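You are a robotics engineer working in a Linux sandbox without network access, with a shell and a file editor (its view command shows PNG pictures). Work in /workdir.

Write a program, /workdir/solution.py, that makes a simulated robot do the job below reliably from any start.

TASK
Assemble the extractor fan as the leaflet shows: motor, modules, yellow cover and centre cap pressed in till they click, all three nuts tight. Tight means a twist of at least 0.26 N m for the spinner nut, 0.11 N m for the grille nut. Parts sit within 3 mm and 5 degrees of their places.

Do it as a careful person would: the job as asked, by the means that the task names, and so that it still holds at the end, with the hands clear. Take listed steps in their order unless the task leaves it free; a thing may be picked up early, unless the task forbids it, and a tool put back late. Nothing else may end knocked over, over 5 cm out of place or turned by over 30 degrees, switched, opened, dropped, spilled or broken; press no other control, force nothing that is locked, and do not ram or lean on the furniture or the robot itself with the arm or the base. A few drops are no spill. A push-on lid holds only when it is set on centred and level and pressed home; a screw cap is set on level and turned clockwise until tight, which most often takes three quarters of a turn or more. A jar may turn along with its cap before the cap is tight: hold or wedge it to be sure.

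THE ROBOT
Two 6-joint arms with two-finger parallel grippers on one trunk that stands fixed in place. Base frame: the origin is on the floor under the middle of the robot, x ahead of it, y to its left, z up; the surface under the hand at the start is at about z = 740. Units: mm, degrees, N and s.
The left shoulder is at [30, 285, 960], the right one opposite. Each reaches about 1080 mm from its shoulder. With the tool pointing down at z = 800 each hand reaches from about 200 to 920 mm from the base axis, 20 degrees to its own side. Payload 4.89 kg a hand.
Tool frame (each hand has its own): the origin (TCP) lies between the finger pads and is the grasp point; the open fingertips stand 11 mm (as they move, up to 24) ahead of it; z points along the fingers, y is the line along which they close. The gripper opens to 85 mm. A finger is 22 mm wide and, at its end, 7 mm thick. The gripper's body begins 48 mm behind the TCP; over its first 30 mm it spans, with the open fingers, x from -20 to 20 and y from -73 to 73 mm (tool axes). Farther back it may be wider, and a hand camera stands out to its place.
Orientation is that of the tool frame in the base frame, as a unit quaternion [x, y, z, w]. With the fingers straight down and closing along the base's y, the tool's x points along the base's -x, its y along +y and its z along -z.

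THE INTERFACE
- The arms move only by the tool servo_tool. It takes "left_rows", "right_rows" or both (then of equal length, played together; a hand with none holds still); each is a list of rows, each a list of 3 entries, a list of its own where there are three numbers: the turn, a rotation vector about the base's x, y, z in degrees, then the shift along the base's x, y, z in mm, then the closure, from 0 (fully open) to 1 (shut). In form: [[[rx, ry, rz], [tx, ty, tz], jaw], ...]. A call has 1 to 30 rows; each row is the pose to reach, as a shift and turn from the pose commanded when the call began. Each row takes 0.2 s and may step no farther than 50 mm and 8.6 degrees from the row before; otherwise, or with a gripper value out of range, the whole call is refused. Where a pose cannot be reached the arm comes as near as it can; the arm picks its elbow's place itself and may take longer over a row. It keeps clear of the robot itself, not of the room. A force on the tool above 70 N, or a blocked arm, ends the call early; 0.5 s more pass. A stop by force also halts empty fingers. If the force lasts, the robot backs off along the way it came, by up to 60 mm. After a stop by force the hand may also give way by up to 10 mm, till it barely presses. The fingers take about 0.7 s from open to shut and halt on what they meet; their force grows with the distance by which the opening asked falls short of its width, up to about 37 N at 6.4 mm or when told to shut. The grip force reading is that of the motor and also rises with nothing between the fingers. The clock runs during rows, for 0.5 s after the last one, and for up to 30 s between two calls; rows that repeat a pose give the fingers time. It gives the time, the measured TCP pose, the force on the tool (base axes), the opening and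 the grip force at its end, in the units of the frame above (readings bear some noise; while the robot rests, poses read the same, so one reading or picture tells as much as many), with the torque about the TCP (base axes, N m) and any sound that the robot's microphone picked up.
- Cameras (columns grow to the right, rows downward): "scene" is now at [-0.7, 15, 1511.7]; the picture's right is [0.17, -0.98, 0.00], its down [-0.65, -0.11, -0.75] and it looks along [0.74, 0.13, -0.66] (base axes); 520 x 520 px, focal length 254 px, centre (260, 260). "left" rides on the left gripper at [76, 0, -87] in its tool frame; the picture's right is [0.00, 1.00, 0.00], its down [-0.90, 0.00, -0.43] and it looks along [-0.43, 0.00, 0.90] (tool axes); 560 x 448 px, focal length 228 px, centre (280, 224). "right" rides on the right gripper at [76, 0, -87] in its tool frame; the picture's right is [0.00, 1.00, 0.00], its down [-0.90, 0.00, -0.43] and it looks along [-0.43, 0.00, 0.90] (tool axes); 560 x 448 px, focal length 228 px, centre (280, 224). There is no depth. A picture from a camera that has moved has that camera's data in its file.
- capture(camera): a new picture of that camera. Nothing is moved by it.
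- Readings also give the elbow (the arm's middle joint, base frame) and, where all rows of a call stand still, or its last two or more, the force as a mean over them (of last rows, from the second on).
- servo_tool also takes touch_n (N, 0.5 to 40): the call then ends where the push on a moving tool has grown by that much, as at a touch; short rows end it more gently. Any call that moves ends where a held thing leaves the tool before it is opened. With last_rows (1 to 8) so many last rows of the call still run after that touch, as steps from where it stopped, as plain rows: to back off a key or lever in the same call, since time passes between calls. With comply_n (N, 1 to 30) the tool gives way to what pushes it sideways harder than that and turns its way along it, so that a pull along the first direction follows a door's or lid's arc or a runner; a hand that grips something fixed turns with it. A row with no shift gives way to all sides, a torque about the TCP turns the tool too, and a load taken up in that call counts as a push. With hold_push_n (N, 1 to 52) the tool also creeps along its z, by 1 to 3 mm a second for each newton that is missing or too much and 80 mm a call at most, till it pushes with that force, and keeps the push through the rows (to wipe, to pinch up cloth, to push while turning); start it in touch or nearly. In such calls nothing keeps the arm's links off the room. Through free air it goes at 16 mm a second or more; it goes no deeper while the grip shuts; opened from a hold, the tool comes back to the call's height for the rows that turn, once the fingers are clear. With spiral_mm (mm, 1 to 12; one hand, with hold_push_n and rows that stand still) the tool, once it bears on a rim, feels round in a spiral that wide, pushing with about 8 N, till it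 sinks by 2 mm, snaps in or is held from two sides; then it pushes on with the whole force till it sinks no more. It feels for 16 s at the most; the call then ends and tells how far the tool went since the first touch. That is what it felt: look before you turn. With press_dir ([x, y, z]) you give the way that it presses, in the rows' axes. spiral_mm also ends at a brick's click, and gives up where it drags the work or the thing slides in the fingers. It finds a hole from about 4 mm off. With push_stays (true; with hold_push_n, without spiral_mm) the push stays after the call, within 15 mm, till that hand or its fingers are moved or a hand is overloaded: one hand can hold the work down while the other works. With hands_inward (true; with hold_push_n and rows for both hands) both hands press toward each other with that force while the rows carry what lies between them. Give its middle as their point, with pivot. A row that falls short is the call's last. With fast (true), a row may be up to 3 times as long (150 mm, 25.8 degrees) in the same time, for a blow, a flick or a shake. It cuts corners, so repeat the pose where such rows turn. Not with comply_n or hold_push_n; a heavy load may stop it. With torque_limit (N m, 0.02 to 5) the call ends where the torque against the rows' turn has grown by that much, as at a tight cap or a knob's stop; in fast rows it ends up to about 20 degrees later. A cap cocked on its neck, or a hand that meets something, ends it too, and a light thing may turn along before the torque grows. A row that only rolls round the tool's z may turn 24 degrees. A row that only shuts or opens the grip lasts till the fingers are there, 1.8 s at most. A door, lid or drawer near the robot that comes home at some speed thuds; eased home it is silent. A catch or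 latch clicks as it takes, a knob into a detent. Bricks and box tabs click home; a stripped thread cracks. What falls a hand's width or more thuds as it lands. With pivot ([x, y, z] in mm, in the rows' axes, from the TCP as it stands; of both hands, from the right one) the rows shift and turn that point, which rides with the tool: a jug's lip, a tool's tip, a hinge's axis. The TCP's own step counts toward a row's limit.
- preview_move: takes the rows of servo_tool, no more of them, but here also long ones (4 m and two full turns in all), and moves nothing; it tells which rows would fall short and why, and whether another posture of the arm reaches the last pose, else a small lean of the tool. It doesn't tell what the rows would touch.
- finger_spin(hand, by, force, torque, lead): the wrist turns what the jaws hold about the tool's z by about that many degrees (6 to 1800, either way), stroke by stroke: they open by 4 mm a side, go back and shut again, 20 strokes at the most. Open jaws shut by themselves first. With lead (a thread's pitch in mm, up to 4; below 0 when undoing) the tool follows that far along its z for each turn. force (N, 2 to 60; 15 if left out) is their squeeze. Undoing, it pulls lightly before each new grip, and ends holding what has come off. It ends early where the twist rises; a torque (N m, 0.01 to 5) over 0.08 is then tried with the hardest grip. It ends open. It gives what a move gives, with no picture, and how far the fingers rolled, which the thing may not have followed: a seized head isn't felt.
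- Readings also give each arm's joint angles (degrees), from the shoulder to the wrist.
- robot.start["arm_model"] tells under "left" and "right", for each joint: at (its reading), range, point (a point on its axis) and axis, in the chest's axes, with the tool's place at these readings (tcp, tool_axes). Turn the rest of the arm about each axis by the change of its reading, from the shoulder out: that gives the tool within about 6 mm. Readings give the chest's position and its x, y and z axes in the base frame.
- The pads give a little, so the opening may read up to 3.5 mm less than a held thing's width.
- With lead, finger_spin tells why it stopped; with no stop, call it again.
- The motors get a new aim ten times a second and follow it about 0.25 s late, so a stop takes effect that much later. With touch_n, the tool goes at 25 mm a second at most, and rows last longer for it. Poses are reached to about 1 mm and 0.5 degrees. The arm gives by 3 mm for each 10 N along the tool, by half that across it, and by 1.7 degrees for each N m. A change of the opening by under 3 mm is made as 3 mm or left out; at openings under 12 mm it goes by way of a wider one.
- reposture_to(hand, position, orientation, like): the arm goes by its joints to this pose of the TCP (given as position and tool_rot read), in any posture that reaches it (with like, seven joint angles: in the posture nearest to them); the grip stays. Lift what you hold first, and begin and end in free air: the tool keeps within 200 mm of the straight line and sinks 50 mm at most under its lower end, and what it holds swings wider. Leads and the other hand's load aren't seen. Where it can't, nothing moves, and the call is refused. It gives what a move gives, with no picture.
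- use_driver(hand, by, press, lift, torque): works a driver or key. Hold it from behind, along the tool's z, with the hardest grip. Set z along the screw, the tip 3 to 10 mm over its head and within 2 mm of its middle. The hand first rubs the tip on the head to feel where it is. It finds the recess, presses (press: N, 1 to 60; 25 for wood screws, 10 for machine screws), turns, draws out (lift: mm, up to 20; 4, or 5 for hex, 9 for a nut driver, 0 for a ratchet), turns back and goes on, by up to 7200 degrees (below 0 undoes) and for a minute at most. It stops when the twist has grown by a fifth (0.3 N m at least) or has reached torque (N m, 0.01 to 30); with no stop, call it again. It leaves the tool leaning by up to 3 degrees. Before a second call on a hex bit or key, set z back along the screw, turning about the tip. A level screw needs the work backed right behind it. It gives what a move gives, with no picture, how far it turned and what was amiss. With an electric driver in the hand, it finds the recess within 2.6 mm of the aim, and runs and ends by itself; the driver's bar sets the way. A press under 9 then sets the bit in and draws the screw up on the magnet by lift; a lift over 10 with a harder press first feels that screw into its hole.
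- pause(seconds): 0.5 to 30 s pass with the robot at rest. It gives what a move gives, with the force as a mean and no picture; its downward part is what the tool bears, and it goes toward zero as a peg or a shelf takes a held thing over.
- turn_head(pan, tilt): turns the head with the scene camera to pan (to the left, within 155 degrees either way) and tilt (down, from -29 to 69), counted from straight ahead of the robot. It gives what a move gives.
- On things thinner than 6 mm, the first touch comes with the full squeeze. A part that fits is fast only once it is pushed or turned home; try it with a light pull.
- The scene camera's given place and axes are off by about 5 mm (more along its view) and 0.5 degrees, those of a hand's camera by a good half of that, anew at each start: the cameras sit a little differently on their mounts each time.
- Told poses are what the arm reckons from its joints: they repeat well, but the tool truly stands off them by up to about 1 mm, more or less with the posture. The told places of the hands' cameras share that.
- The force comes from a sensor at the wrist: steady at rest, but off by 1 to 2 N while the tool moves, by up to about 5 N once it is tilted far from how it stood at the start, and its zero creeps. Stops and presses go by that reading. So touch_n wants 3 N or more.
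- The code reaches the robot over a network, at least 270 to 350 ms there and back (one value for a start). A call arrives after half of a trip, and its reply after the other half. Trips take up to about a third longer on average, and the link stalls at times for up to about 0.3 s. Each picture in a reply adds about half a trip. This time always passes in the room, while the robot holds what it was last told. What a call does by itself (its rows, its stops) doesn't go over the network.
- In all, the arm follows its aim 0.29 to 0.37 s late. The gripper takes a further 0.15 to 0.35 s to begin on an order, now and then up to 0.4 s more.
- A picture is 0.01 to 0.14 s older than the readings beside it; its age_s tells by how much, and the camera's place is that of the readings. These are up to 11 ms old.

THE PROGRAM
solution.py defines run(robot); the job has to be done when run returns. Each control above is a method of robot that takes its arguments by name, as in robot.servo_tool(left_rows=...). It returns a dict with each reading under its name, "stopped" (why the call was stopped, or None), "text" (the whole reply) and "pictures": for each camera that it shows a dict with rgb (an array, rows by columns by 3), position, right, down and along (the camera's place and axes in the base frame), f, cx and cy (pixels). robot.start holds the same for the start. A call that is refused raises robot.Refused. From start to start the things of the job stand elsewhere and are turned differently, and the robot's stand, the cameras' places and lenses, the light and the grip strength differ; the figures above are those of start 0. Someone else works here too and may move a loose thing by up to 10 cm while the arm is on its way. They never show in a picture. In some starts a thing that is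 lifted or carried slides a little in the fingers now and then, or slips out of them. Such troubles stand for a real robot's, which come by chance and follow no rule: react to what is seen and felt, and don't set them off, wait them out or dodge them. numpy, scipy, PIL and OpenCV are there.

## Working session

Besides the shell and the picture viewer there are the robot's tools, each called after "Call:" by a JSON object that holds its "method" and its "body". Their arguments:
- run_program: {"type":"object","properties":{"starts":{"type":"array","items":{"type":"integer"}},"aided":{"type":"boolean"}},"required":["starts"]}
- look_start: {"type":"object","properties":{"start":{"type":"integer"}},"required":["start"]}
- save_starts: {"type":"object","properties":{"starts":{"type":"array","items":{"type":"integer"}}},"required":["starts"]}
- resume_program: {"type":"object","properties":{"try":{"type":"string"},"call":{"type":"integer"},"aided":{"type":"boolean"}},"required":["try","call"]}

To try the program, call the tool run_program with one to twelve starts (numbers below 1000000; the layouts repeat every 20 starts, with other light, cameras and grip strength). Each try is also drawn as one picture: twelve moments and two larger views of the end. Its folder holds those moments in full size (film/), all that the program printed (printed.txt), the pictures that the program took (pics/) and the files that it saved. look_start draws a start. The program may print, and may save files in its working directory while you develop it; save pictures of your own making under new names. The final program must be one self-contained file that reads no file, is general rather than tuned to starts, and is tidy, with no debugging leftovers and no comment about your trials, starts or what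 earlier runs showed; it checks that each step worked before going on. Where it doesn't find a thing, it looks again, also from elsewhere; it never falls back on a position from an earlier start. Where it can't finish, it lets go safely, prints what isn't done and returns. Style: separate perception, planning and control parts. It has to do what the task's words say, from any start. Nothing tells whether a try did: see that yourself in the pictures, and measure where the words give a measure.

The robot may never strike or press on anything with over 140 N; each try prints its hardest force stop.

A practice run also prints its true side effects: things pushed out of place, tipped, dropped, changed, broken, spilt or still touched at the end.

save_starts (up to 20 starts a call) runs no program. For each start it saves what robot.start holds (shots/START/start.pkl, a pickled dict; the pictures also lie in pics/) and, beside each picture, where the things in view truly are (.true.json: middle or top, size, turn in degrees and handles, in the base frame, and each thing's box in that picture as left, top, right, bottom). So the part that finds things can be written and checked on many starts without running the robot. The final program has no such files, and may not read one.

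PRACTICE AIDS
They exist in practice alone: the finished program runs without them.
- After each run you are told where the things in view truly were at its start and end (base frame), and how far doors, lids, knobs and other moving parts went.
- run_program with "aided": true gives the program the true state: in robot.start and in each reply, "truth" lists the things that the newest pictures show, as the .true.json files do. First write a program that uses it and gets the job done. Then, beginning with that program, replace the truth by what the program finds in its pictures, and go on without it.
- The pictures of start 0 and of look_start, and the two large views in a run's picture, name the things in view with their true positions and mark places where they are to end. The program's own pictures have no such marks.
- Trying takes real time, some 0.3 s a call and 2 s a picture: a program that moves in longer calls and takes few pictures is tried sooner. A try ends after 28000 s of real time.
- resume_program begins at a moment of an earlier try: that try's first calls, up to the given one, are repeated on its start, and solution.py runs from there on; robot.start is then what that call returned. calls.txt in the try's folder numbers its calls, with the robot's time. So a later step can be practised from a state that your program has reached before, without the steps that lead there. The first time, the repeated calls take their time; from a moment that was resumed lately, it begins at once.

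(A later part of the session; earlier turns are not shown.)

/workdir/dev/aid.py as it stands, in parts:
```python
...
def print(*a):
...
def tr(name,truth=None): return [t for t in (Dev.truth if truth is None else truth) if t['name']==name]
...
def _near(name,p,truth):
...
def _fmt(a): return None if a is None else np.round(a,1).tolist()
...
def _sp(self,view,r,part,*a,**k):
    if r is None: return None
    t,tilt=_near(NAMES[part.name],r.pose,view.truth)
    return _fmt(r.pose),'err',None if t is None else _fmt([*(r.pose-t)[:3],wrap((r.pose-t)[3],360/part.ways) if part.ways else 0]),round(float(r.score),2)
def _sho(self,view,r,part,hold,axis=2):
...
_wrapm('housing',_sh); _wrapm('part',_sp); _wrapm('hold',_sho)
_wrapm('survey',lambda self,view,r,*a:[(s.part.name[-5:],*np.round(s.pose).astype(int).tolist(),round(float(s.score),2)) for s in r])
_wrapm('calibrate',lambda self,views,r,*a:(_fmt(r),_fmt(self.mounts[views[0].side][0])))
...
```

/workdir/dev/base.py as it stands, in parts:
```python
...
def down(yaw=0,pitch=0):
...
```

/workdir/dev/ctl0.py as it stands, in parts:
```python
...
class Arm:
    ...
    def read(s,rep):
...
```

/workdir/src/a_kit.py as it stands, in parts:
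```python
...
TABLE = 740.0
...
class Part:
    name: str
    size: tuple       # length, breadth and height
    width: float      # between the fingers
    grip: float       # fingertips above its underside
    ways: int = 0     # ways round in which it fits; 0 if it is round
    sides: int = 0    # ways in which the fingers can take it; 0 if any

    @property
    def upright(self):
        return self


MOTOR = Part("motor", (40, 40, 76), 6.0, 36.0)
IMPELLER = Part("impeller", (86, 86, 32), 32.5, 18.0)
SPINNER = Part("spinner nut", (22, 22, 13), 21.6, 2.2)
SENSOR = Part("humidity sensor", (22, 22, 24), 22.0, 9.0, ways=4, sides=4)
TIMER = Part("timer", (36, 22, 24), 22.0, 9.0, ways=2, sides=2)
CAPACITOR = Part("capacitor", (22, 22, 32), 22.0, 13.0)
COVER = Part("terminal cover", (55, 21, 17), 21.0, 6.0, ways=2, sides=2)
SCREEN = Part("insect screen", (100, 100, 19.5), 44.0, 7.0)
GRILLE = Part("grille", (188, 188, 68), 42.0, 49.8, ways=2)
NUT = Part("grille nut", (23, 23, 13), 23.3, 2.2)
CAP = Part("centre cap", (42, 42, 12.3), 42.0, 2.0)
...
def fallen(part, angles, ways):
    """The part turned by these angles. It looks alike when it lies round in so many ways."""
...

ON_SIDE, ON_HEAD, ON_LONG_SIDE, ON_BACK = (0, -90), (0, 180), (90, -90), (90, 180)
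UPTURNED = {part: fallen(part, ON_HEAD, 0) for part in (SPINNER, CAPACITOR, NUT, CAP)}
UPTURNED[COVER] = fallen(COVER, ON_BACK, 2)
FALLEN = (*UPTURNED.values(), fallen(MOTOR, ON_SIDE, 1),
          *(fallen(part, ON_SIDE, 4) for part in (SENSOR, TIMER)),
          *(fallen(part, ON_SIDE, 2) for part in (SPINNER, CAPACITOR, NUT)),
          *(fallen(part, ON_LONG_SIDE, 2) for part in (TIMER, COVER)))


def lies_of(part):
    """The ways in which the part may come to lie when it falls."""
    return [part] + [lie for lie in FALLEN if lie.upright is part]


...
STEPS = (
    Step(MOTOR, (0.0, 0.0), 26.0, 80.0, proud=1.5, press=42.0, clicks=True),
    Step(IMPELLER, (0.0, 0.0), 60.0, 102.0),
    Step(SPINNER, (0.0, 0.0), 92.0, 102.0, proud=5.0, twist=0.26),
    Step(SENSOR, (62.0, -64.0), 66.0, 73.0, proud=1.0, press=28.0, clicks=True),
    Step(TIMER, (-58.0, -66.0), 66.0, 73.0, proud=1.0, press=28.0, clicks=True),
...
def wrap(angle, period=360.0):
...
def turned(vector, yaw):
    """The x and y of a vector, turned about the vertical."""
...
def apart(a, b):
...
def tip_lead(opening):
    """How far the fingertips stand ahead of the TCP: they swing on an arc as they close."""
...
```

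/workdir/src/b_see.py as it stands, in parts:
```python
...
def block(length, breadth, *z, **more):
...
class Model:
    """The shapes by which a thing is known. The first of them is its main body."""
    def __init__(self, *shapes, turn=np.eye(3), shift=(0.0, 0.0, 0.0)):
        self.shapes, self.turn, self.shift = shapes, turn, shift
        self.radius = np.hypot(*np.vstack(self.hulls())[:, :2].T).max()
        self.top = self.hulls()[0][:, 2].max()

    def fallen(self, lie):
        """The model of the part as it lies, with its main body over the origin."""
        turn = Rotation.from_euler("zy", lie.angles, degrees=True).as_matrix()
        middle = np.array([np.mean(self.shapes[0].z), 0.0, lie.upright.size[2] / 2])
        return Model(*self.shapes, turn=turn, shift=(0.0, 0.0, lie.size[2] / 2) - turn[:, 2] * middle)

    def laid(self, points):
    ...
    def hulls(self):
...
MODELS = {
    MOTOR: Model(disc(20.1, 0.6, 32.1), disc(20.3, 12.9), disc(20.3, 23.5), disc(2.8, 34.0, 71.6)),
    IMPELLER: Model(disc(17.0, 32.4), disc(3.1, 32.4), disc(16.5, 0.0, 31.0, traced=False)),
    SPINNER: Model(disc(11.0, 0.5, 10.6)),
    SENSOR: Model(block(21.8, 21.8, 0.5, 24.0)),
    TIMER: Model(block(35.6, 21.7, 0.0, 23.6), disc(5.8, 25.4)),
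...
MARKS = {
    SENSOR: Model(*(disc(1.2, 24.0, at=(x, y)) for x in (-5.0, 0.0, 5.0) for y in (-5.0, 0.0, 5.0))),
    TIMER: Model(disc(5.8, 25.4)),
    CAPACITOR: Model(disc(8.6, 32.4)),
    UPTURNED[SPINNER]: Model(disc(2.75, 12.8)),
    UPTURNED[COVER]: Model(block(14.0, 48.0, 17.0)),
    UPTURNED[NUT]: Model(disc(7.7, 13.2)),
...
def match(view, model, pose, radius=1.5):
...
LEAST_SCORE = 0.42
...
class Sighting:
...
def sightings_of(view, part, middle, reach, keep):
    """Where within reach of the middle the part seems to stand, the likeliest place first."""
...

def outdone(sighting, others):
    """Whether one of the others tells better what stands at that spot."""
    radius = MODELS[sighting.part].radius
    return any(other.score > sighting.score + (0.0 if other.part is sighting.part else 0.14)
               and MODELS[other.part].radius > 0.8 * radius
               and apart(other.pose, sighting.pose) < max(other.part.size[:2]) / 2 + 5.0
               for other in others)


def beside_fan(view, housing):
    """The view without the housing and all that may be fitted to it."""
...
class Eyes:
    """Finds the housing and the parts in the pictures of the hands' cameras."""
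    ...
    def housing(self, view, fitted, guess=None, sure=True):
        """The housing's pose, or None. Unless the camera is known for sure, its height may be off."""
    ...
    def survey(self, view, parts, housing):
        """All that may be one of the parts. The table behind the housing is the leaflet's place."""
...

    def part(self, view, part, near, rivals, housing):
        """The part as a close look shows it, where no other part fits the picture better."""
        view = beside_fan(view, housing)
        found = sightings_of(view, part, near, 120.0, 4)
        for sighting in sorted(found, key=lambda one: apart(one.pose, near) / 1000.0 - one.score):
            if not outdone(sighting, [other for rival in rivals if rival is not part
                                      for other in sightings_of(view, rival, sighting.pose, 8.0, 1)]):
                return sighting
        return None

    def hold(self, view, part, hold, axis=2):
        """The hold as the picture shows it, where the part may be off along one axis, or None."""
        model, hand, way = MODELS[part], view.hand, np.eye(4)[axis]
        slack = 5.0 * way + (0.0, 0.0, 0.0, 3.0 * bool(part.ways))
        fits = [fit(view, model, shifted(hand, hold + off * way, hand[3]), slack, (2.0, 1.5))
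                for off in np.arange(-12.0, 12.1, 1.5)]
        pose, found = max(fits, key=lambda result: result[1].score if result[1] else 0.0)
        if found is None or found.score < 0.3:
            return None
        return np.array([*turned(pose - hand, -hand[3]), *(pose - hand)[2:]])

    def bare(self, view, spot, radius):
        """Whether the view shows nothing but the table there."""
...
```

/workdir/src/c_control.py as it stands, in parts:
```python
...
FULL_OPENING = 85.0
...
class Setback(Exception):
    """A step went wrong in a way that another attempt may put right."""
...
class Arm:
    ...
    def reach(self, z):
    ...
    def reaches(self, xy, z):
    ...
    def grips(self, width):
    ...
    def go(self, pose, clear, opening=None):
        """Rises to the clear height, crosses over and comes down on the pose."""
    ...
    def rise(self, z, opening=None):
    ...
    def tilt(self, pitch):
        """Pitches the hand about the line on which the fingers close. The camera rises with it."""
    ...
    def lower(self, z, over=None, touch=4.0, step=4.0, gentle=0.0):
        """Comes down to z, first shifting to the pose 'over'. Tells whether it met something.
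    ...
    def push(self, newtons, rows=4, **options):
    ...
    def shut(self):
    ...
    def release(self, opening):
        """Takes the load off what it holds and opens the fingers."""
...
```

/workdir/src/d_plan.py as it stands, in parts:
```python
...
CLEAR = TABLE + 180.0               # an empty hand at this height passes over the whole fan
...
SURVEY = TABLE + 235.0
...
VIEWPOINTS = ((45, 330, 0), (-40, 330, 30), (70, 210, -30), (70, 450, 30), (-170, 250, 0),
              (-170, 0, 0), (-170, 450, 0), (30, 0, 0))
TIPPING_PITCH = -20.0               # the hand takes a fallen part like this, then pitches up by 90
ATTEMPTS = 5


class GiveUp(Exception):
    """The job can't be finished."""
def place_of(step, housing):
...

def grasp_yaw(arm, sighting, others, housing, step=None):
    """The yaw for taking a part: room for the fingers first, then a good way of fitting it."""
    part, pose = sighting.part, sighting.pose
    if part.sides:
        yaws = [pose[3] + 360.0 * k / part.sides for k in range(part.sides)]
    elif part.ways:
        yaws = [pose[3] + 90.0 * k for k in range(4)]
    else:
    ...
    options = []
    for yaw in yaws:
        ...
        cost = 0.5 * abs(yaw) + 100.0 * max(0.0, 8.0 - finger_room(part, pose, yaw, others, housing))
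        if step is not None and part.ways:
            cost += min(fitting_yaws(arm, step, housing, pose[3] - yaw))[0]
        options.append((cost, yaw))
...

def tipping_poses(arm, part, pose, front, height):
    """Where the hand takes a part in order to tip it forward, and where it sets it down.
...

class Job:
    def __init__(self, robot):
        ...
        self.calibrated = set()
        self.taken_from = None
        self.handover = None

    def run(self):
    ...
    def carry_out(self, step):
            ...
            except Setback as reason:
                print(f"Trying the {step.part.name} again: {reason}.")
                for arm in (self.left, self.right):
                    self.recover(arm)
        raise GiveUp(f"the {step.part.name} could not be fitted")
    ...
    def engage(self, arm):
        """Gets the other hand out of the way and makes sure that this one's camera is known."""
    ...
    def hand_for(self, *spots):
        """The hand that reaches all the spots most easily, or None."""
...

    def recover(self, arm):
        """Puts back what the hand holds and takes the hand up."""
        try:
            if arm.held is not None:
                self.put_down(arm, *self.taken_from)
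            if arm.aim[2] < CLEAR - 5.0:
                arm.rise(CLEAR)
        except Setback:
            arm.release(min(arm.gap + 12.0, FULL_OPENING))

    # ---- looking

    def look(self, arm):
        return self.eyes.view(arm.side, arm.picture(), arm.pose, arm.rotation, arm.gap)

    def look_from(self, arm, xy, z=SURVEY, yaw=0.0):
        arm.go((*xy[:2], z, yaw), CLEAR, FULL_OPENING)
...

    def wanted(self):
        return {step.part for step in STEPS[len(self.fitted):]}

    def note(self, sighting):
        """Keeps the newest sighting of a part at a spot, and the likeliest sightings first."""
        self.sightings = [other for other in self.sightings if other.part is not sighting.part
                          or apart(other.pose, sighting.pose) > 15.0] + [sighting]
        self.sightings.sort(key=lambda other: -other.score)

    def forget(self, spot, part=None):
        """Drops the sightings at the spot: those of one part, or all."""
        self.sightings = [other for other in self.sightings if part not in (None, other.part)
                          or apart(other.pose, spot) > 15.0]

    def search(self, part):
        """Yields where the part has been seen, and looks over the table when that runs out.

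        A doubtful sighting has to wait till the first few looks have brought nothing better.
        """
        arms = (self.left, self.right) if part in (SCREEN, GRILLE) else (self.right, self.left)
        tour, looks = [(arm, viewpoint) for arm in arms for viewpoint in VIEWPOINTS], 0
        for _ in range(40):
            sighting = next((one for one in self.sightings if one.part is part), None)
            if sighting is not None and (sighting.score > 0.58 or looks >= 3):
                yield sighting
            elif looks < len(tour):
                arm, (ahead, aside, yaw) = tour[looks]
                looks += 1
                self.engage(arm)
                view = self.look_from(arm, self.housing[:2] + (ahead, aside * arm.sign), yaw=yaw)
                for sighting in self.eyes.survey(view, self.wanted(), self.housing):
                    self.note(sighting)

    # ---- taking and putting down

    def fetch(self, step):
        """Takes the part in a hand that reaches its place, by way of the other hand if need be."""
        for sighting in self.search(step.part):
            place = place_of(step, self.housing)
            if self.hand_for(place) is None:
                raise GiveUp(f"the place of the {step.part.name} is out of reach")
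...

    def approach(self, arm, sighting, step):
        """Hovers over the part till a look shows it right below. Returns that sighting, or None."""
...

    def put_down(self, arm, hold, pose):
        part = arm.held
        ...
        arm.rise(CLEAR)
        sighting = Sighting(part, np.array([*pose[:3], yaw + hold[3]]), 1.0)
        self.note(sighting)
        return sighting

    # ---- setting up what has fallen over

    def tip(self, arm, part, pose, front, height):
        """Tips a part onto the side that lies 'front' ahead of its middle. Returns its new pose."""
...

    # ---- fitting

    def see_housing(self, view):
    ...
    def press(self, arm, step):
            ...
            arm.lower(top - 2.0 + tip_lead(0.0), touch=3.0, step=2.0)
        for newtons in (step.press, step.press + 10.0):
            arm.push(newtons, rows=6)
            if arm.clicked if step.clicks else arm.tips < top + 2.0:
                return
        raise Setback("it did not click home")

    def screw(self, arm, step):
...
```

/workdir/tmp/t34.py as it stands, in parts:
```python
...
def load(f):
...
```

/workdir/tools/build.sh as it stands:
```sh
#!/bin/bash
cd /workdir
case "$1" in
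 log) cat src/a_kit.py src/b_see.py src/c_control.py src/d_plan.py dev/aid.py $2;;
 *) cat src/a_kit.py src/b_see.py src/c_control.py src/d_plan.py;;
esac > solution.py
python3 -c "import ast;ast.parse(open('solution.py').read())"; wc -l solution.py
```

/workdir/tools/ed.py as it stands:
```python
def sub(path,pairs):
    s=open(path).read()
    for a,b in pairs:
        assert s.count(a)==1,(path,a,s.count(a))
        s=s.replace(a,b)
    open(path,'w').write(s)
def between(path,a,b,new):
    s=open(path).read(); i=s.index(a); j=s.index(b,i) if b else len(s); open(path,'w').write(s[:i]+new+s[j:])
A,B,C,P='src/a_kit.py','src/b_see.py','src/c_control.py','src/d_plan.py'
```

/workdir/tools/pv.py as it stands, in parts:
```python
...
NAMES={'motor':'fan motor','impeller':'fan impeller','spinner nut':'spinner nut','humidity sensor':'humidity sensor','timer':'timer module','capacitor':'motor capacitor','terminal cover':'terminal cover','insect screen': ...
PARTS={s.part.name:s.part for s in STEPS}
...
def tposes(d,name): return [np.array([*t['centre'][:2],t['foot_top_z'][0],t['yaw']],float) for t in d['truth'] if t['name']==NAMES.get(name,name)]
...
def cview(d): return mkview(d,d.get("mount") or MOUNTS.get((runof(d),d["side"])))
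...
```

View /workdir/tmp/a.png

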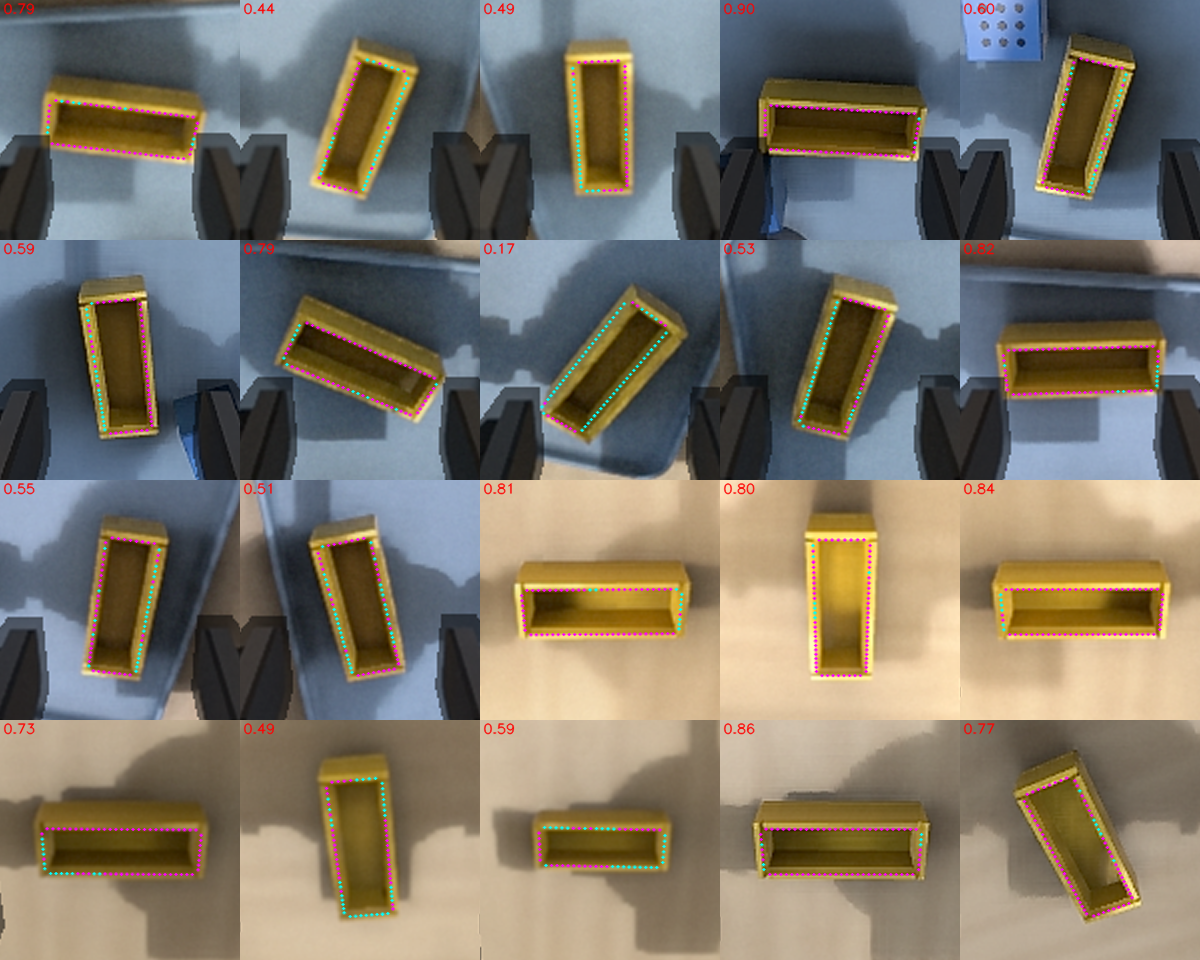

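```bash
cd /workdir; for r in runs/02[12]_*; do echo -n "$r: "; awk '/^STEP spinner/{f=1} /^STEP humid/{f=0} f' $r/log.txt | grep torque_limit | tail -4 | sed -E "s/.* n=([0-9]+) .* y=(-?[0-9]+) .*Tz=([-0-9.]+) g=([0-9.\/]+) \{'torque_limit': ([0-9.]+)\}( \['stopped in row ([0-9]+))?.*/n\1 T\3 g\4 L\5 s\7 |/" | tr '\n' ' '; echo; done; grep -h -m3 "torque" runs/022_start48/printed.txt | head -3
```

```text
runs/021_start21: n14 T0.01 g21.4/44 L0.1 s | n14 T-0.13 g21.1/43 L0.1 s4 | n29 T-0.19 g21.4/44 L0.3 s8 | n15 T-0.17 g21.4/45 L0.3 s3 | 
runs/021_start22: n14 T0.04 g22.0/43 L0.1 s | n14 T-0.09 g21.1/43 L0.1 s4 | n29 T-0.23 g21.1/43 L0.3 s8 | n15 T-0.14 g21.6/42 L0.3 s4 | 
runs/021_start24: n14 T0.04 g22.1/35 L0.1 s | n14 T-0.05 g21.6/35 L0.1 s3 | n29 T-0.18 g21.6/35 L0.3 s14 | n15 T-0.13 g21.6/35 L0.3 s3 | 
runs/021_start26: n14 T0.02 g21.4/39 L0.1 s | n14 T-0.14 g21.4/38 L0.1 s4 | n29 T-0.16 g21.4/39 L0.3 s8 | n15 T-0.22 g21.4/39 L0.3 s3 | 
runs/021_start27: n14 T0.03 g22.1/42 L0.1 s | n14 T-0.08 g21.1/42 L0.1 s4 | n29 T-0.24 g21.1/42 L0.3 s9 | n15 T-0.24 g21.1/42 L0.3 s3 | 
runs/021_start29: n14 T0.02 g21.6/31 L0.1 s | n14 T-0.18 g21.6/31 L0.1 s4 | n29 T-0.15 g21.6/31 L0.3 s5 | n15 T-0.19 g21.6/32 L0.3 s3 | 
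runs/021_start30: n14 T0.03 g21.6/31 L0.1 s | n14 T-0.13 g21.6/31 L0.1 s3 | n29 T-0.17 g21.6/31 L0.3 s11 | n15 T-0.14 g21.6/32 L0.3 s3 | 
runs/021_start32: n14 T0.02 g22.0/40 L0.1 s | n14 T-0.07 g21.1/39 L0.1 s4 | n29 T-0.2 g21.7/40 L0.3 s10 | n15 T-0.28 g21.7/40 L0.3 s3 | 
runs/021_start33: n14 T0.03 g22.0/42 L0.1 s | n14 T-0.05 g21.2/41 L0.1 s3 | n29 T-0.18 g21.5/42 L0.3 s12 | n15 T-0.22 g21.5/42 L0.3 s3 | 
runs/021_start34: n14 T0.01 g21.6/35 L0.1 s | n14 T-0.12 g21.2/34 L0.1 s11 | n29 T-0.17 g21.6/34 L0.3 s9 | n15 T-0.11 g21.6/35 L0.3 s5 | 
runs/021_start36: n14 T0.02 g22.0/42 L0.1 s | n14 T-0.11 g21.2/42 L0.1 s4 | n29 T-0.19 g21.6/41 L0.3 s9 | n15 T-0.18 g21.6/42 L0.3 s5 | 
runs/021_start37: n14 T0.04 g21.6/32 L0.1 s | n14 T-0.13 g21.6/32 L0.1 s3 | n29 T-0.07 g21.6/32 L0.3 s7 | n15 T-0.05 g21.6/32 L0.3 s8 | 
runs/022_start23: n14 T0.05 g21.7/29 L0.1 s | n14 T-0.08 g22.0/29 L0.1 s3 | n29 T-0.12 g21.7/30 L0.3 s14 | n15 T-0.13 g21.7/29 L0.3 s3 | 
runs/022_start25: n14 T0.03 g21.6/40 L0.1 s | n14 T-0.09 g21.6/40 L0.1 s3 | n29 T-0.11 g21.6/40 L0.3 s9 | n15 T-0.16 g21.6/40 L0.3 s3 | 
runs/022_start35: n14 T0.0 g21.6/40 L0.1 s | n14 T-0.11 g21.6/40 L0.1 s4 | n29 T-0.2 g21.2/40 L0.3 s9 | n15 T-0.29 g21.2/40 L0.3 s3 | 
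runs/022_start38: n14 T0.02 g21.6/40 L0.1 s | n14 T-0.16 g21.6/40 L0.1 s4 | n29 T-0.16 g21.6/40 L0.3 s6 | n15 T-0.15 g21.6/40 L0.3 s3 | 
runs/022_start39: n14 T0.03 g21.6/27 L0.1 s | n14 T-0.07 g21.6/28 L0.1 s3 | n29 T-0.17 g21.6/28 L0.3 s10 | n15 T-0.11 g21.6/28 L0.3 s3 | 
runs/022_start40: n14 T0.02 g22.0/32 L0.1 s | n14 T-0.08 g21.7/32 L0.1 s6 | n29 T-0.09 g21.7/32 L0.3 s13 | n15 T-0.09 g21.7/32 L0.3 s3 | 
runs/022_start44: n14 T0.03 g21.8/42 L0.1 s | n14 T-0.04 g21.4/42 L0.1 s4 | n29 T-0.17 g21.4/43 L0.3 s10 | n15 T-0.21 g21.1/43 L0.3 s3 | 
runs/022_start47: n14 T0.02 g22.1/38 L0.1 s | n14 T-0.1 g21.8/38 L0.1 s4 | n29 T-0.21 g21.8/38 L0.3 s10 | n15 T-0.16 g21.8/38 L0.3 s3 | 
runs/022_start48: n14 T0.03 g21.6/29 L0.1 s | n14 T-0.13 g21.6/29 L0.1 s4 | n29 T-0.12 g21.6/29 L0.3 s9 | n15 T-0.12 g21.6/28 L0.3 s3 | 
runs/022_start51: n14 T0.02 g21.6/30 L0.1 s | n14 T-0.09 g21.6/30 L0.1 s3 | n29 T-0.11 g21.6/29 L0.3 s9 | n15 T-0.1 g21.6/30 L0.3 s6 | 
runs/022_start52: n14 T0.03 g22.0/35 L0.1 s | n14 T-0.12 g21.7/34 L0.1 s3 | n29 T-0.16 g21.7/35 L0.3 s9 | n15 T-0.17 g21.7/35 L0.3 s3 | 
runs/022_start56: n14 T0.02 g21.6/36 L0.1 s | n14 T-0.11 g21.6/36 L0.1 s3 | n29 T-0.18 g21.6/37 L0.3 s11 | n15 T-0.16 g21.6/37 L0.3 s3 | 
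```

```bash
cd /workdir; cat > tmp/e.py <<'E'
exec(open('tools/ed.py').read())
between(A,"ON_SIDE, ON_HEAD, ON_LONG_SIDE","def lies_of",'''ON_SIDE, ON_HEAD, ON_LONG_SIDE, ON_BACK = (0, -90), (0, 180), (90, -90), (90, 180)
UPTURNED = {COVER: fallen(COVER, ON_BACK, 2),
            **{part: fallen(part, ON_HEAD, 0) for part in (SPINNER, CAPACITOR, NUT, CAP)}}
FALLEN = (*UPTURNED.values(),
          fallen(MOTOR, ON_SIDE, 1), fallen(SENSOR, ON_HEAD, 4), fallen(TIMER, ON_BACK, 2),
          *(fallen(part, ON_SIDE, 2) for part in (SPINNER, TIMER, CAPACITOR, NUT)),
          *(fallen(part, ON_LONG_SIDE, 2) for part in (TIMER, COVER)))


''')
sub(B,[("""        self.top = self.hulls()[0][:, 2].max()
""","""        self.front, _, self.top = self.hulls()[0].max(0)
"""),
("""        return Model(*self.shapes, turn=turn, shift=(0.0, 0.0, lie.size[2] / 2) - turn[:, 2] * middle)
""","""        shapes = self.shapes if lie.ways in (0, 1) else self.shapes[:1]
        return Model(*shapes, turn=turn, shift=(0.0, 0.0, lie.size[2] / 2) - turn[:, 2] * middle)
"""),
("block(14.0, 48.0, 17.0)","block(16.7, 51.0, 17.0)"),
("""def outdone(sighting, others):""",'''def mark_merit(view, sighting):
    """Above zero where the mark of a part that lies this way shows, below zero where it doesn't."""
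    found = sighting.part in MARKS and match(view, MARKS[sighting.part], sighting.pose)
    return float(np.clip(3.0 * (found.score - 0.17), -0.5, 0.15)) if found else 0.0


def outdone(sighting, others):'''),
])
between(B,"    def part(self, view, part, near","    def hold(self",'''    def part(self, view, lies, near, rivals, housing):
        """A part in one of these lies as a close look shows it, where no rival fits the picture better."""
        view = beside_fan(view, housing)
        merits = {sighting: sighting.score + mark_merit(view, sighting)
                  for lie in lies for sighting in sightings_of(view, lie, near, 120.0, 4)}
        for sighting in sorted(merits, key=lambda one: apart(one.pose, near) / 1000.0 - merits[one]):
            others = (other for rival in rivals for other in sightings_of(view, rival, sighting.pose, 8.0, 1))
            if merits[sighting] >= LEAST_SCORE and not outdone(sighting, others):
                return sighting
        return None

''')
sub(P,[("""TIPPING_PITCH = -20.0               # the hand takes a fallen part like this, then pitches up by 90
ATTEMPTS = 5
""","""SWING = TABLE + 85.0                # the hand can pitch freely at this height
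TIPPING_YAW = 90.0                  # the right hand then tips a part with its wrist well off the table
QUARTER_TURN = (-20.0, 70.0)        # the hand's pitch as it takes a fallen part and as it sets it down
TOPPLE = (-42.0, 75.0)              # the cap can't stand on its rim, so it is tipped past that
ATTEMPTS = 8
"""),
('''def grasp_yaw(arm, sighting, others, housing, step=None):
    """The yaw for taking a part: room for the fingers first, then a good way of fitting it."""''',
'''def grasp_yaw(arm, sighting, others, housing, blocked, step=None):
    """The yaw for taking a part: room for the fingers first, then a good way of fitting it."""'''),
("""        if step is not None and part.ways:
            cost +=""","""        cost += sum(2000.0 * max(0.0, 1.0 - abs(wrap(yaw - other, 180.0)) / 60.0) for other in blocked)
        if step is not None and part.ways:
            cost +="""),
("""        self.taken_from = None
        self.handover = None
""","""        self.doubted = set()    # parts that may have fallen over
        self.blocked = []       # poses at which the open fingers came down on something
        self.taken_from = None
        self.spot = None
        self.tips = 0
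"""),
("""                print(f"Trying the {step.part.name} again: {reason}.")
""","""                print(f"Trying the {step.part.name} again: {reason}.")
                self.doubted.add(step.part)
"""),
])
between(P,"def tipping_poses","class Job:",'''def tipping_poses(pose, width, front, height, pitches):
    """Where the hand takes a part in order to tip it forward, and where it sets it down.

    The part's front lies 'front' ahead of its middle. The fingertips stay off the table both times.
    """
    start, end = pitches
    tips = min(front - 12.0, 4.0), max(2.0 - 11.0 * math.sin(math.radians(start)) - height / 2, -6.0)
    taking = tips + turned((0.0, tip_lead(width)), -start)
    return [np.array([*(pose[:2] + turned((ahead, 0.0), yaw)), pose[2] + middle + up, yaw])
            for (ahead, up), middle, yaw in ((taking, height / 2, pose[3]),
                                             (turned(taking, start - end), front, TIPPING_YAW))]


''')
between(P,"    def recover(self, arm):","    # ---- looking",'''    def recover(self, arm):
        """Puts back what the hand holds and takes the hand up."""
        for _ in range(3):
            try:
                if arm.pitch:
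                    arm.rise(SWING)
                    arm.tilt(0.0)
                if arm.held is not None:
                    self.put_down(arm, *self.taken_from)
                if arm.aim[2] < CLEAR - 5.0:
                    arm.rise(CLEAR)
                return
            except Setback:
                arm.release(min(arm.gap + 12.0, FULL_OPENING))

''')
between(P,"    def wanted(self):","    def approach(self",'''    def wanted(self):
        return {step.part for step in STEPS[len(self.fitted):]}

    def lies(self, part):
        """The ways of lying in which the part is looked for."""
        return lies_of(part) if part in self.doubted else [part]

    def note(self, sighting):
        """Keeps the newest sighting of a part at a spot, and the likeliest sightings first."""
        self.sightings = [other for other in self.sightings if other.part is not sighting.part
                          or apart(other.pose, sighting.pose) > 15.0] + [sighting]
        self.sightings.sort(key=lambda other: -other.score)

    def forget(self, spot, part=None):
        """Drops the sightings at the spot: those of one part, or all."""
        self.sightings = [other for other in self.sightings if part not in (None, other.part.upright)
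                          or apart(other.pose, spot) > 15.0]

    def search(self, part):
        """Yields where the part has been seen, and looks over the table when that runs out.

        A weak sighting has to wait till the first few looks have brought nothing better.
        """
        arms = (self.left, self.right) if part in (SCREEN, GRILLE) else (self.right, self.left)
        tour, looks = [(arm, viewpoint) for arm in arms for viewpoint in VIEWPOINTS], 0
        for _ in range(60):
            sighting = next((one for one in self.sightings if one.part.upright is part), None)
            if sighting is not None and (sighting.score > 0.58 or looks >= 3):
                yield sighting
            elif looks < len(tour):
                arm, (ahead, aside, yaw) = tour[looks]
                looks += 1
                self.engage(arm)
                view = self.look_from(arm, self.housing[:2] + (ahead, aside * arm.sign), yaw=yaw)
                for sighting in self.eyes.survey(view, self.wanted().union(self.lies(part)), self.housing):
                    self.note(sighting)

    # ---- taking and putting down

    def fetch(self, step):
        """Takes the part upright in a hand that reaches its place.

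        A part that has fallen over, or that has to change hands, is first brought to a free spot.
        """
        for sighting in self.search(step.part):
            place, upright = place_of(step, self.housing), sighting.part is step.part
            if self.hand_for(place) is None:
                raise GiveUp(f"the place of the {step.part.name} is out of reach")
            direct = upright and self.hand_for(sighting.pose, place)
            arm = direct or self.hand_for(sighting.pose)
            if arm is None:
                self.forget(sighting.pose)
            elif direct:
                self.engage(arm)
                if step.part is GRILLE:
                    self.see_housing(self.look_from(arm, self.housing, CLEAR + 20.0))
                hold = self.take(arm, sighting, step)
                if hold is not None:
                    return arm, hold
            elif not upright and self.ready_for_tipping(sighting):
                self.set_up(self.engage(self.right), sighting)
            else:
                self.bring_to_spot(self.engage(arm), sighting)
        raise Setback("it was not found")

    def bring_to_spot(self, arm, sighting):
        """Puts the part on a bare spot of the table in front of the housing that both hands reach."""
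        if self.spot is None:
            spots = [np.array([self.housing[0] - back, y]) for back in (250, 300)
                     for y in (0, -60, 60, -120, 120)]
            view = self.look_from(arm, (self.housing[0] - 230, 0.0))
            self.spot = next((spot for spot in spots if self.eyes.bare(view, spot, 50.0)
                              and self.left.reaches(spot, SURVEY) and self.right.reaches(spot, SURVEY)), None)
        if self.spot is None:
            raise GiveUp("there is no room to put a part down")
        hold = self.take(arm, sighting)
        if hold is not None:
            yaw = TIPPING_YAW if isinstance(arm.held, Fallen) else arm.aim[3] + hold[3]
            self.put_down(arm, hold, np.array([*self.spot, TABLE, yaw]))

''')
between(P,"    def approach(self","    def put_down(self",'''    def approach(self, arm, sighting, step=None):
        """Hovers over the part till a look shows it right below, lying as it was thought to.

        Returns its pose and that of the hand for taking it, or None.
        """
        part, upright = sighting.part, sighting.part.upright
        for _ in range(4):
            others = [other for other in self.sightings if apart(other.pose, sighting.pose) > 15.0]
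            blocked = [pose[3] for pose in self.blocked if apart(pose, sighting.pose) < 10.0]
            opening = part.width + (7.0 if blocked else 16.0)
            yaw = grasp_yaw(arm, sighting, others, self.housing, blocked, step)
            z = sighting.pose[2] + part.size[2] + 24.0 + tip_lead(opening)
            low = apart(arm.aim, sighting.pose) < 20.0
            arm.go((*sighting.pose[:2], z, yaw), z if low else CLEAR, opening)
            seen = self.eyes.part(self.look(arm), self.lies(upright), sighting.pose,
                                  self.wanted() - {upright}, self.housing)
            self.forget(sighting.pose, upright)
            if seen is None:
                return None
            self.note(seen)
            if seen.part is not part or not arm.reaches(seen.pose, CLEAR - 30.0):
                return None
            turn = part.turn_between(sighting.pose[3], seen.pose[3])
            seen.pose[3] = sighting.pose[3] + turn
            if apart(seen.pose, sighting.pose) < 7.0 and abs(turn) < 10.0:
                return seen.pose, np.array([*seen.pose[:2], z, yaw + turn])
            sighting = seen
        return None

    def take(self, arm, sighting, step=None):
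        """Takes the part. Returns the hold, which is its pose in the hand, or None if it is gone."""
        part, found = sighting.part, self.approach(arm, sighting, step)
        if found is None:
            return None
        pose, over = found
        grip_z = pose[2] + part.grip + tip_lead(part.width)
        arm.lower(grip_z, over=over, touch=5.0, step=5.0)
        if arm.pose[2] > grip_z + 2.5:
            self.blocked.append(over)
            raise Setback("the fingers came down on something")
        arm.shut()
        along, turn = turned(pose - arm.pose, -arm.pose[3])[0], wrap(pose[3] - arm.pose[3])
        hold = np.array([along, 0.0, pose[2] - arm.pose[2], 90.0 * round(turn / 90) if part.sides else turn])
        seen = self.eyes.hold(self.look(arm), part, hold, axis=0) if arm.grips(part.width) else None
        if seen is None or abs(seen[0] - hold[0]) > 1.8 or abs(seen[3] - hold[3]) > 2.5:
            arm.release(part.width + 16.0)
            raise Setback("the fingers did not close on its middle")
        arm.held = part
        self.forget(pose)
        self.taken_from = hold, pose
        return hold

''')
sub(P,[("""        sighting = Sighting(part, np.array([*pose[:3], yaw + hold[3]]), 1.0)
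        self.note(sighting)
        return sighting
""","""        self.note(Sighting(part, np.array([*pose[:3], yaw + hold[3]]), 1.0))
""")])
between(P,"    def tip(self, arm","    # ---- fitting",'''    def ready_for_tipping(self, sighting):
        return (self.spot is not None and apart(sighting.pose, self.spot) < 40.0
                and abs(sighting.part.turn_between(TIPPING_YAW, sighting.pose[3])) < 30.0)

    def set_up(self, arm, sighting):
        """Tips a fallen part forward. As that is always the same way, it comes upright in the end.

        A cube may have its top at either flank, so it is now and then tipped sideways.
        """
        lie, found = sighting.part, self.approach(arm, sighting)
        if found is None:
            return
        self.tips += 1
        sideways = 90.0 if lie.ways == 4 and self.tips % 4 == 0 else 0.0
        pose, front, height = found[0].copy(), MODELS[lie].front, lie.size[2]
        pose[3] = TIPPING_YAW + lie.turn_between(TIPPING_YAW, pose[3]) + sideways
        self.tip(arm, lie, pose, front, height, TOPPLE if lie.upright is CAP else QUARTER_TURN)
        pose[3] = TIPPING_YAW
        if lie in UPTURNED.values() and lie.upright is not CAP:
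            self.tip(arm, lie, pose, height / 2, 2 * front, QUARTER_TURN)
        self.forget(pose)
        self.note(Sighting(lie.upright, pose + (0.0, 0.0, 0.0, lie.angles[0]), 1.0))

    def tip(self, arm, lie, pose, front, height, pitches):
        """Takes the part with the hand pitched back, and sets it down with the hand pitched forward."""
        taking, landing = tipping_poses(pose, lie.width, front, height, pitches)
        arm.go((*taking[:2], SWING, taking[3]), SWING, lie.width + 14.0)
        arm.tilt(pitches[0])
        arm.lower(taking[2], over=(*taking[:2], SWING, taking[3]), touch=5.0, step=5.0)
        arm.shut()
        if arm.grips(lie.width):
            arm.held = lie
            self.taken_from = np.array([0.0, 0.0, pose[2] - taking[2] - 8.0, 0.0]), pose.copy()
            arm.go((*landing[:2], SWING, landing[3]), SWING)
            arm.tilt(pitches[1])
            arm.lower(landing[2] - 1.0, touch=3.0, gentle=8.0)
        arm.release(lie.width + 14.0)
        arm.rise(SWING)
        arm.tilt(0.0)

''')
sub(A,[("""    @property
    def upright(self):
        return self

""","""    @property
    def upright(self):
        return self

    def turn_between(self, yaw, other):
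        \"\"\"The least turn from the one yaw to one at which the part looks as at the other.\"\"\"
        return wrap(other - yaw, 360.0 / self.ways) if self.ways else 0.0

""")])
sub(P,[("""        for newtons in (step.press, step.press + 10.0):
            arm.push(newtons, rows=6)
            if arm.clicked if step.clicks else arm.tips < top + 2.0:
                return
        raise Setback("it did not click home")
""","""        for more in (0.0, 10.0, 10.0):
            arm.push(step.press + more, rows=6)
            if arm.clicked if step.clicks else arm.tips < top + 2.0:
                return
        raise Setback("it did not click home")
""")])
E
./py tmp/e.py; grep -n "part is not MOTOR" -A12 src/d_plan.py | head -30
```

```text
472:        if part is not MOTOR:
473-            arm.release(part.width + 9.0)
474-            arm.rise(top + 10.0 + tip_lead(0.0))
475-            arm.shut()
476-            arm.lower(top - 2.0 + tip_lead(0.0), touch=3.0, step=2.0)
477-        for more in (0.0, 10.0, 10.0):
478-            arm.push(step.press + more, rows=6)
479-            if arm.clicked if step.clicks else arm.tips < top + 2.0:
480-                return
481-        raise Setback("it did not click home")
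482-
483-    def screw(self, arm, step):
484-        """Runs the nut down clockwise in long strokes, then tightens it slowly by the twist."""
```

```bash
cd /workdir; cat > tmp/e.py <<'E'
exec(open('tools/ed.py').read())
sub(P,[("""        raise Setback("it was not found")
""","""        raise (GiveUp if step.part in self.doubted else Setback)(f"the {step.part.name} was not found")
""")])
E
./py tmp/e.py
cat > tmp/t32.py <<'E'
exec(open('/workdir/tools/pv.py').read())
import multiprocessing as mp
def kind(lie): return 'up' if not isinstance(lie,Fallen) else {ON_SIDE:'side',ON_HEAD:'head',ON_LONG_SIDE:'long',ON_BACK:'head'}[lie.angles]
def work(r):
    f,n,tilt,size,_=r
    d=pickle.load(open('runs/'+f,'rb')); d['f']='runs/'+f; part=PARTS[n]; v=cview(d); out={}
    T=min([t for t in d['truth'] if t['name']==NAMES[n]],key=lambda t:apart(t['centre'],v.hand),default=None)
    at=np.array(T['centre'][:2] if T and apart(T['centre'],v.hand)<40 else v.hand[:2],float)
    h=np.array([0.,0,740,0]) if not tposes(d,'fan housing') else tposes(d,'fan housing')[0]
    t0=time.process_time()
    s=Eyes().part(v,lies_of(part),at,set(PARTS.values())-{part,GRILLE,SCREEN} if d['fitted']==0 else {s.part for s in STEPS[d['fitted']:]}-{part},h)
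    return f,n,tilt,size,s and (kind(s.part),round(apart(s.pose,at)),round(s.score,2)),time.process_time()-t0
if __name__=='__main__':
    R=pickle.load(open('tmp/lies.pkl','rb')); R=[r for i,r in enumerate(R) if r[2]>10 or i%2]
    with mp.Pool(2) as p: R=p.map(work,R,8)
    pickle.dump(R,open('tmp/lies2.pkl','wb'))
    import collections
    G=collections.defaultdict(collections.Counter)
    for f,n,tilt,size,s,t in R: G[n,int(round(tilt/90))*90][s and (s[0] if s[1]<(25 if n=='motor' else 6) else 'far '+s[0])]+=1
    for k in sorted(G): print(k,dict(G[k]))
    print(np.mean([r[-1] for r in R]))
E
time ./py tmp/t32.py
```

```text
('capacitor', 0) {'up': 25}
('capacitor', 90) {'side': 30}
('capacitor', 180) {'head': 12}
('centre cap', 0) {'up': 20}
('centre cap', 180) {'head': 18}
('grille nut', 0) {'up': 36}
('grille nut', 90) {'far up': 3, 'side': 8, 'far head': 1, None: 3}
('grille nut', 180) {'head': 4, 'far side': 1, None: 1}
('humidity sensor', 0) {'up': 27}
('humidity sensor', 90) {'head': 31, None: 2}
('humidity sensor', 180) {'head': 14}
('motor', 0) {'up': 29}
('motor', 90) {'side': 15}
('spinner nut', 0) {'up': 25}
('spinner nut', 90) {'side': 18, 'far side': 1}
('spinner nut', 180) {'head': 10}
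('terminal cover', 0) {'up': 28}
('terminal cover', 90) {'long': 23, 'head': 1}
('terminal cover', 180) {'head': 23}
('timer', 0) {'up': 29}
('timer', 90) {'side': 2, None: 4, 'long': 23, 'head': 4}
('timer', 180) {'head': 9, 'long': 1}
1.6004074670145532
real	6m54.871s
user	12m34.352s
sys	0m20.571s
```

```bash
cd /workdir
cat > dev/spill.py <<'E'
_fetch=Job.fetch
def fetch(self,step):
    arm,hold=_fetch(self,step)
    if not hasattr(self,'todo'):
        self.rng=np.random.default_rng(int(abs(self.housing[0])*1000)%100000)
        self.todo={STEPS[i] for i in self.rng.choice([0,2,3,4,5,6,9,10,11],4,replace=False)}
    if step in self.todo and arm is self.right:
        self.todo.remove(step)
        arm.go((*arm.aim[:2],TABLE+125-hold[2]*0,60.),TABLE+125); arm.tilt(self.rng.uniform(35,60))
        arm.release(step.part.width+25.); arm.rise(CLEAR); arm.tilt(0.); self.look(arm)
        print('SPILL',step.part.name,[(t['centre'],t['tilt']) for t in tr(NAMES[step.part.name])])
        raise Setback('spilt')
    return arm,hold
Job.fetch=fetch
_set=Job.set_up
def set_up(self,arm,s):
    print('  SETUP',s.part.name,s.part.angles,np.round(s.pose)); _set(self,arm,s)
Job.set_up=set_up
E
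cat > tmp/e.py <<'E'
exec(open('tools/ed.py').read())
sub('dev/aid.py',[("""    t,tilt=_near(NAMES[part.name],r.pose,view.truth)
    return _fmt(r.pose),""","""    part=r.part; t,tilt=_near(NAMES[part.name],r.pose,view.truth)
    return getattr(part,'angles','up'),tilt,_fmt(r.pose),"""),
("[(s.part.name[-5:],","[(s.part.name[-5:]+('*' if isinstance(s.part,Fallen) else ''),")])
E
./py tmp/e.py; tools/build.sh log dev/spill.py
```

```text
1552 solution.py
```

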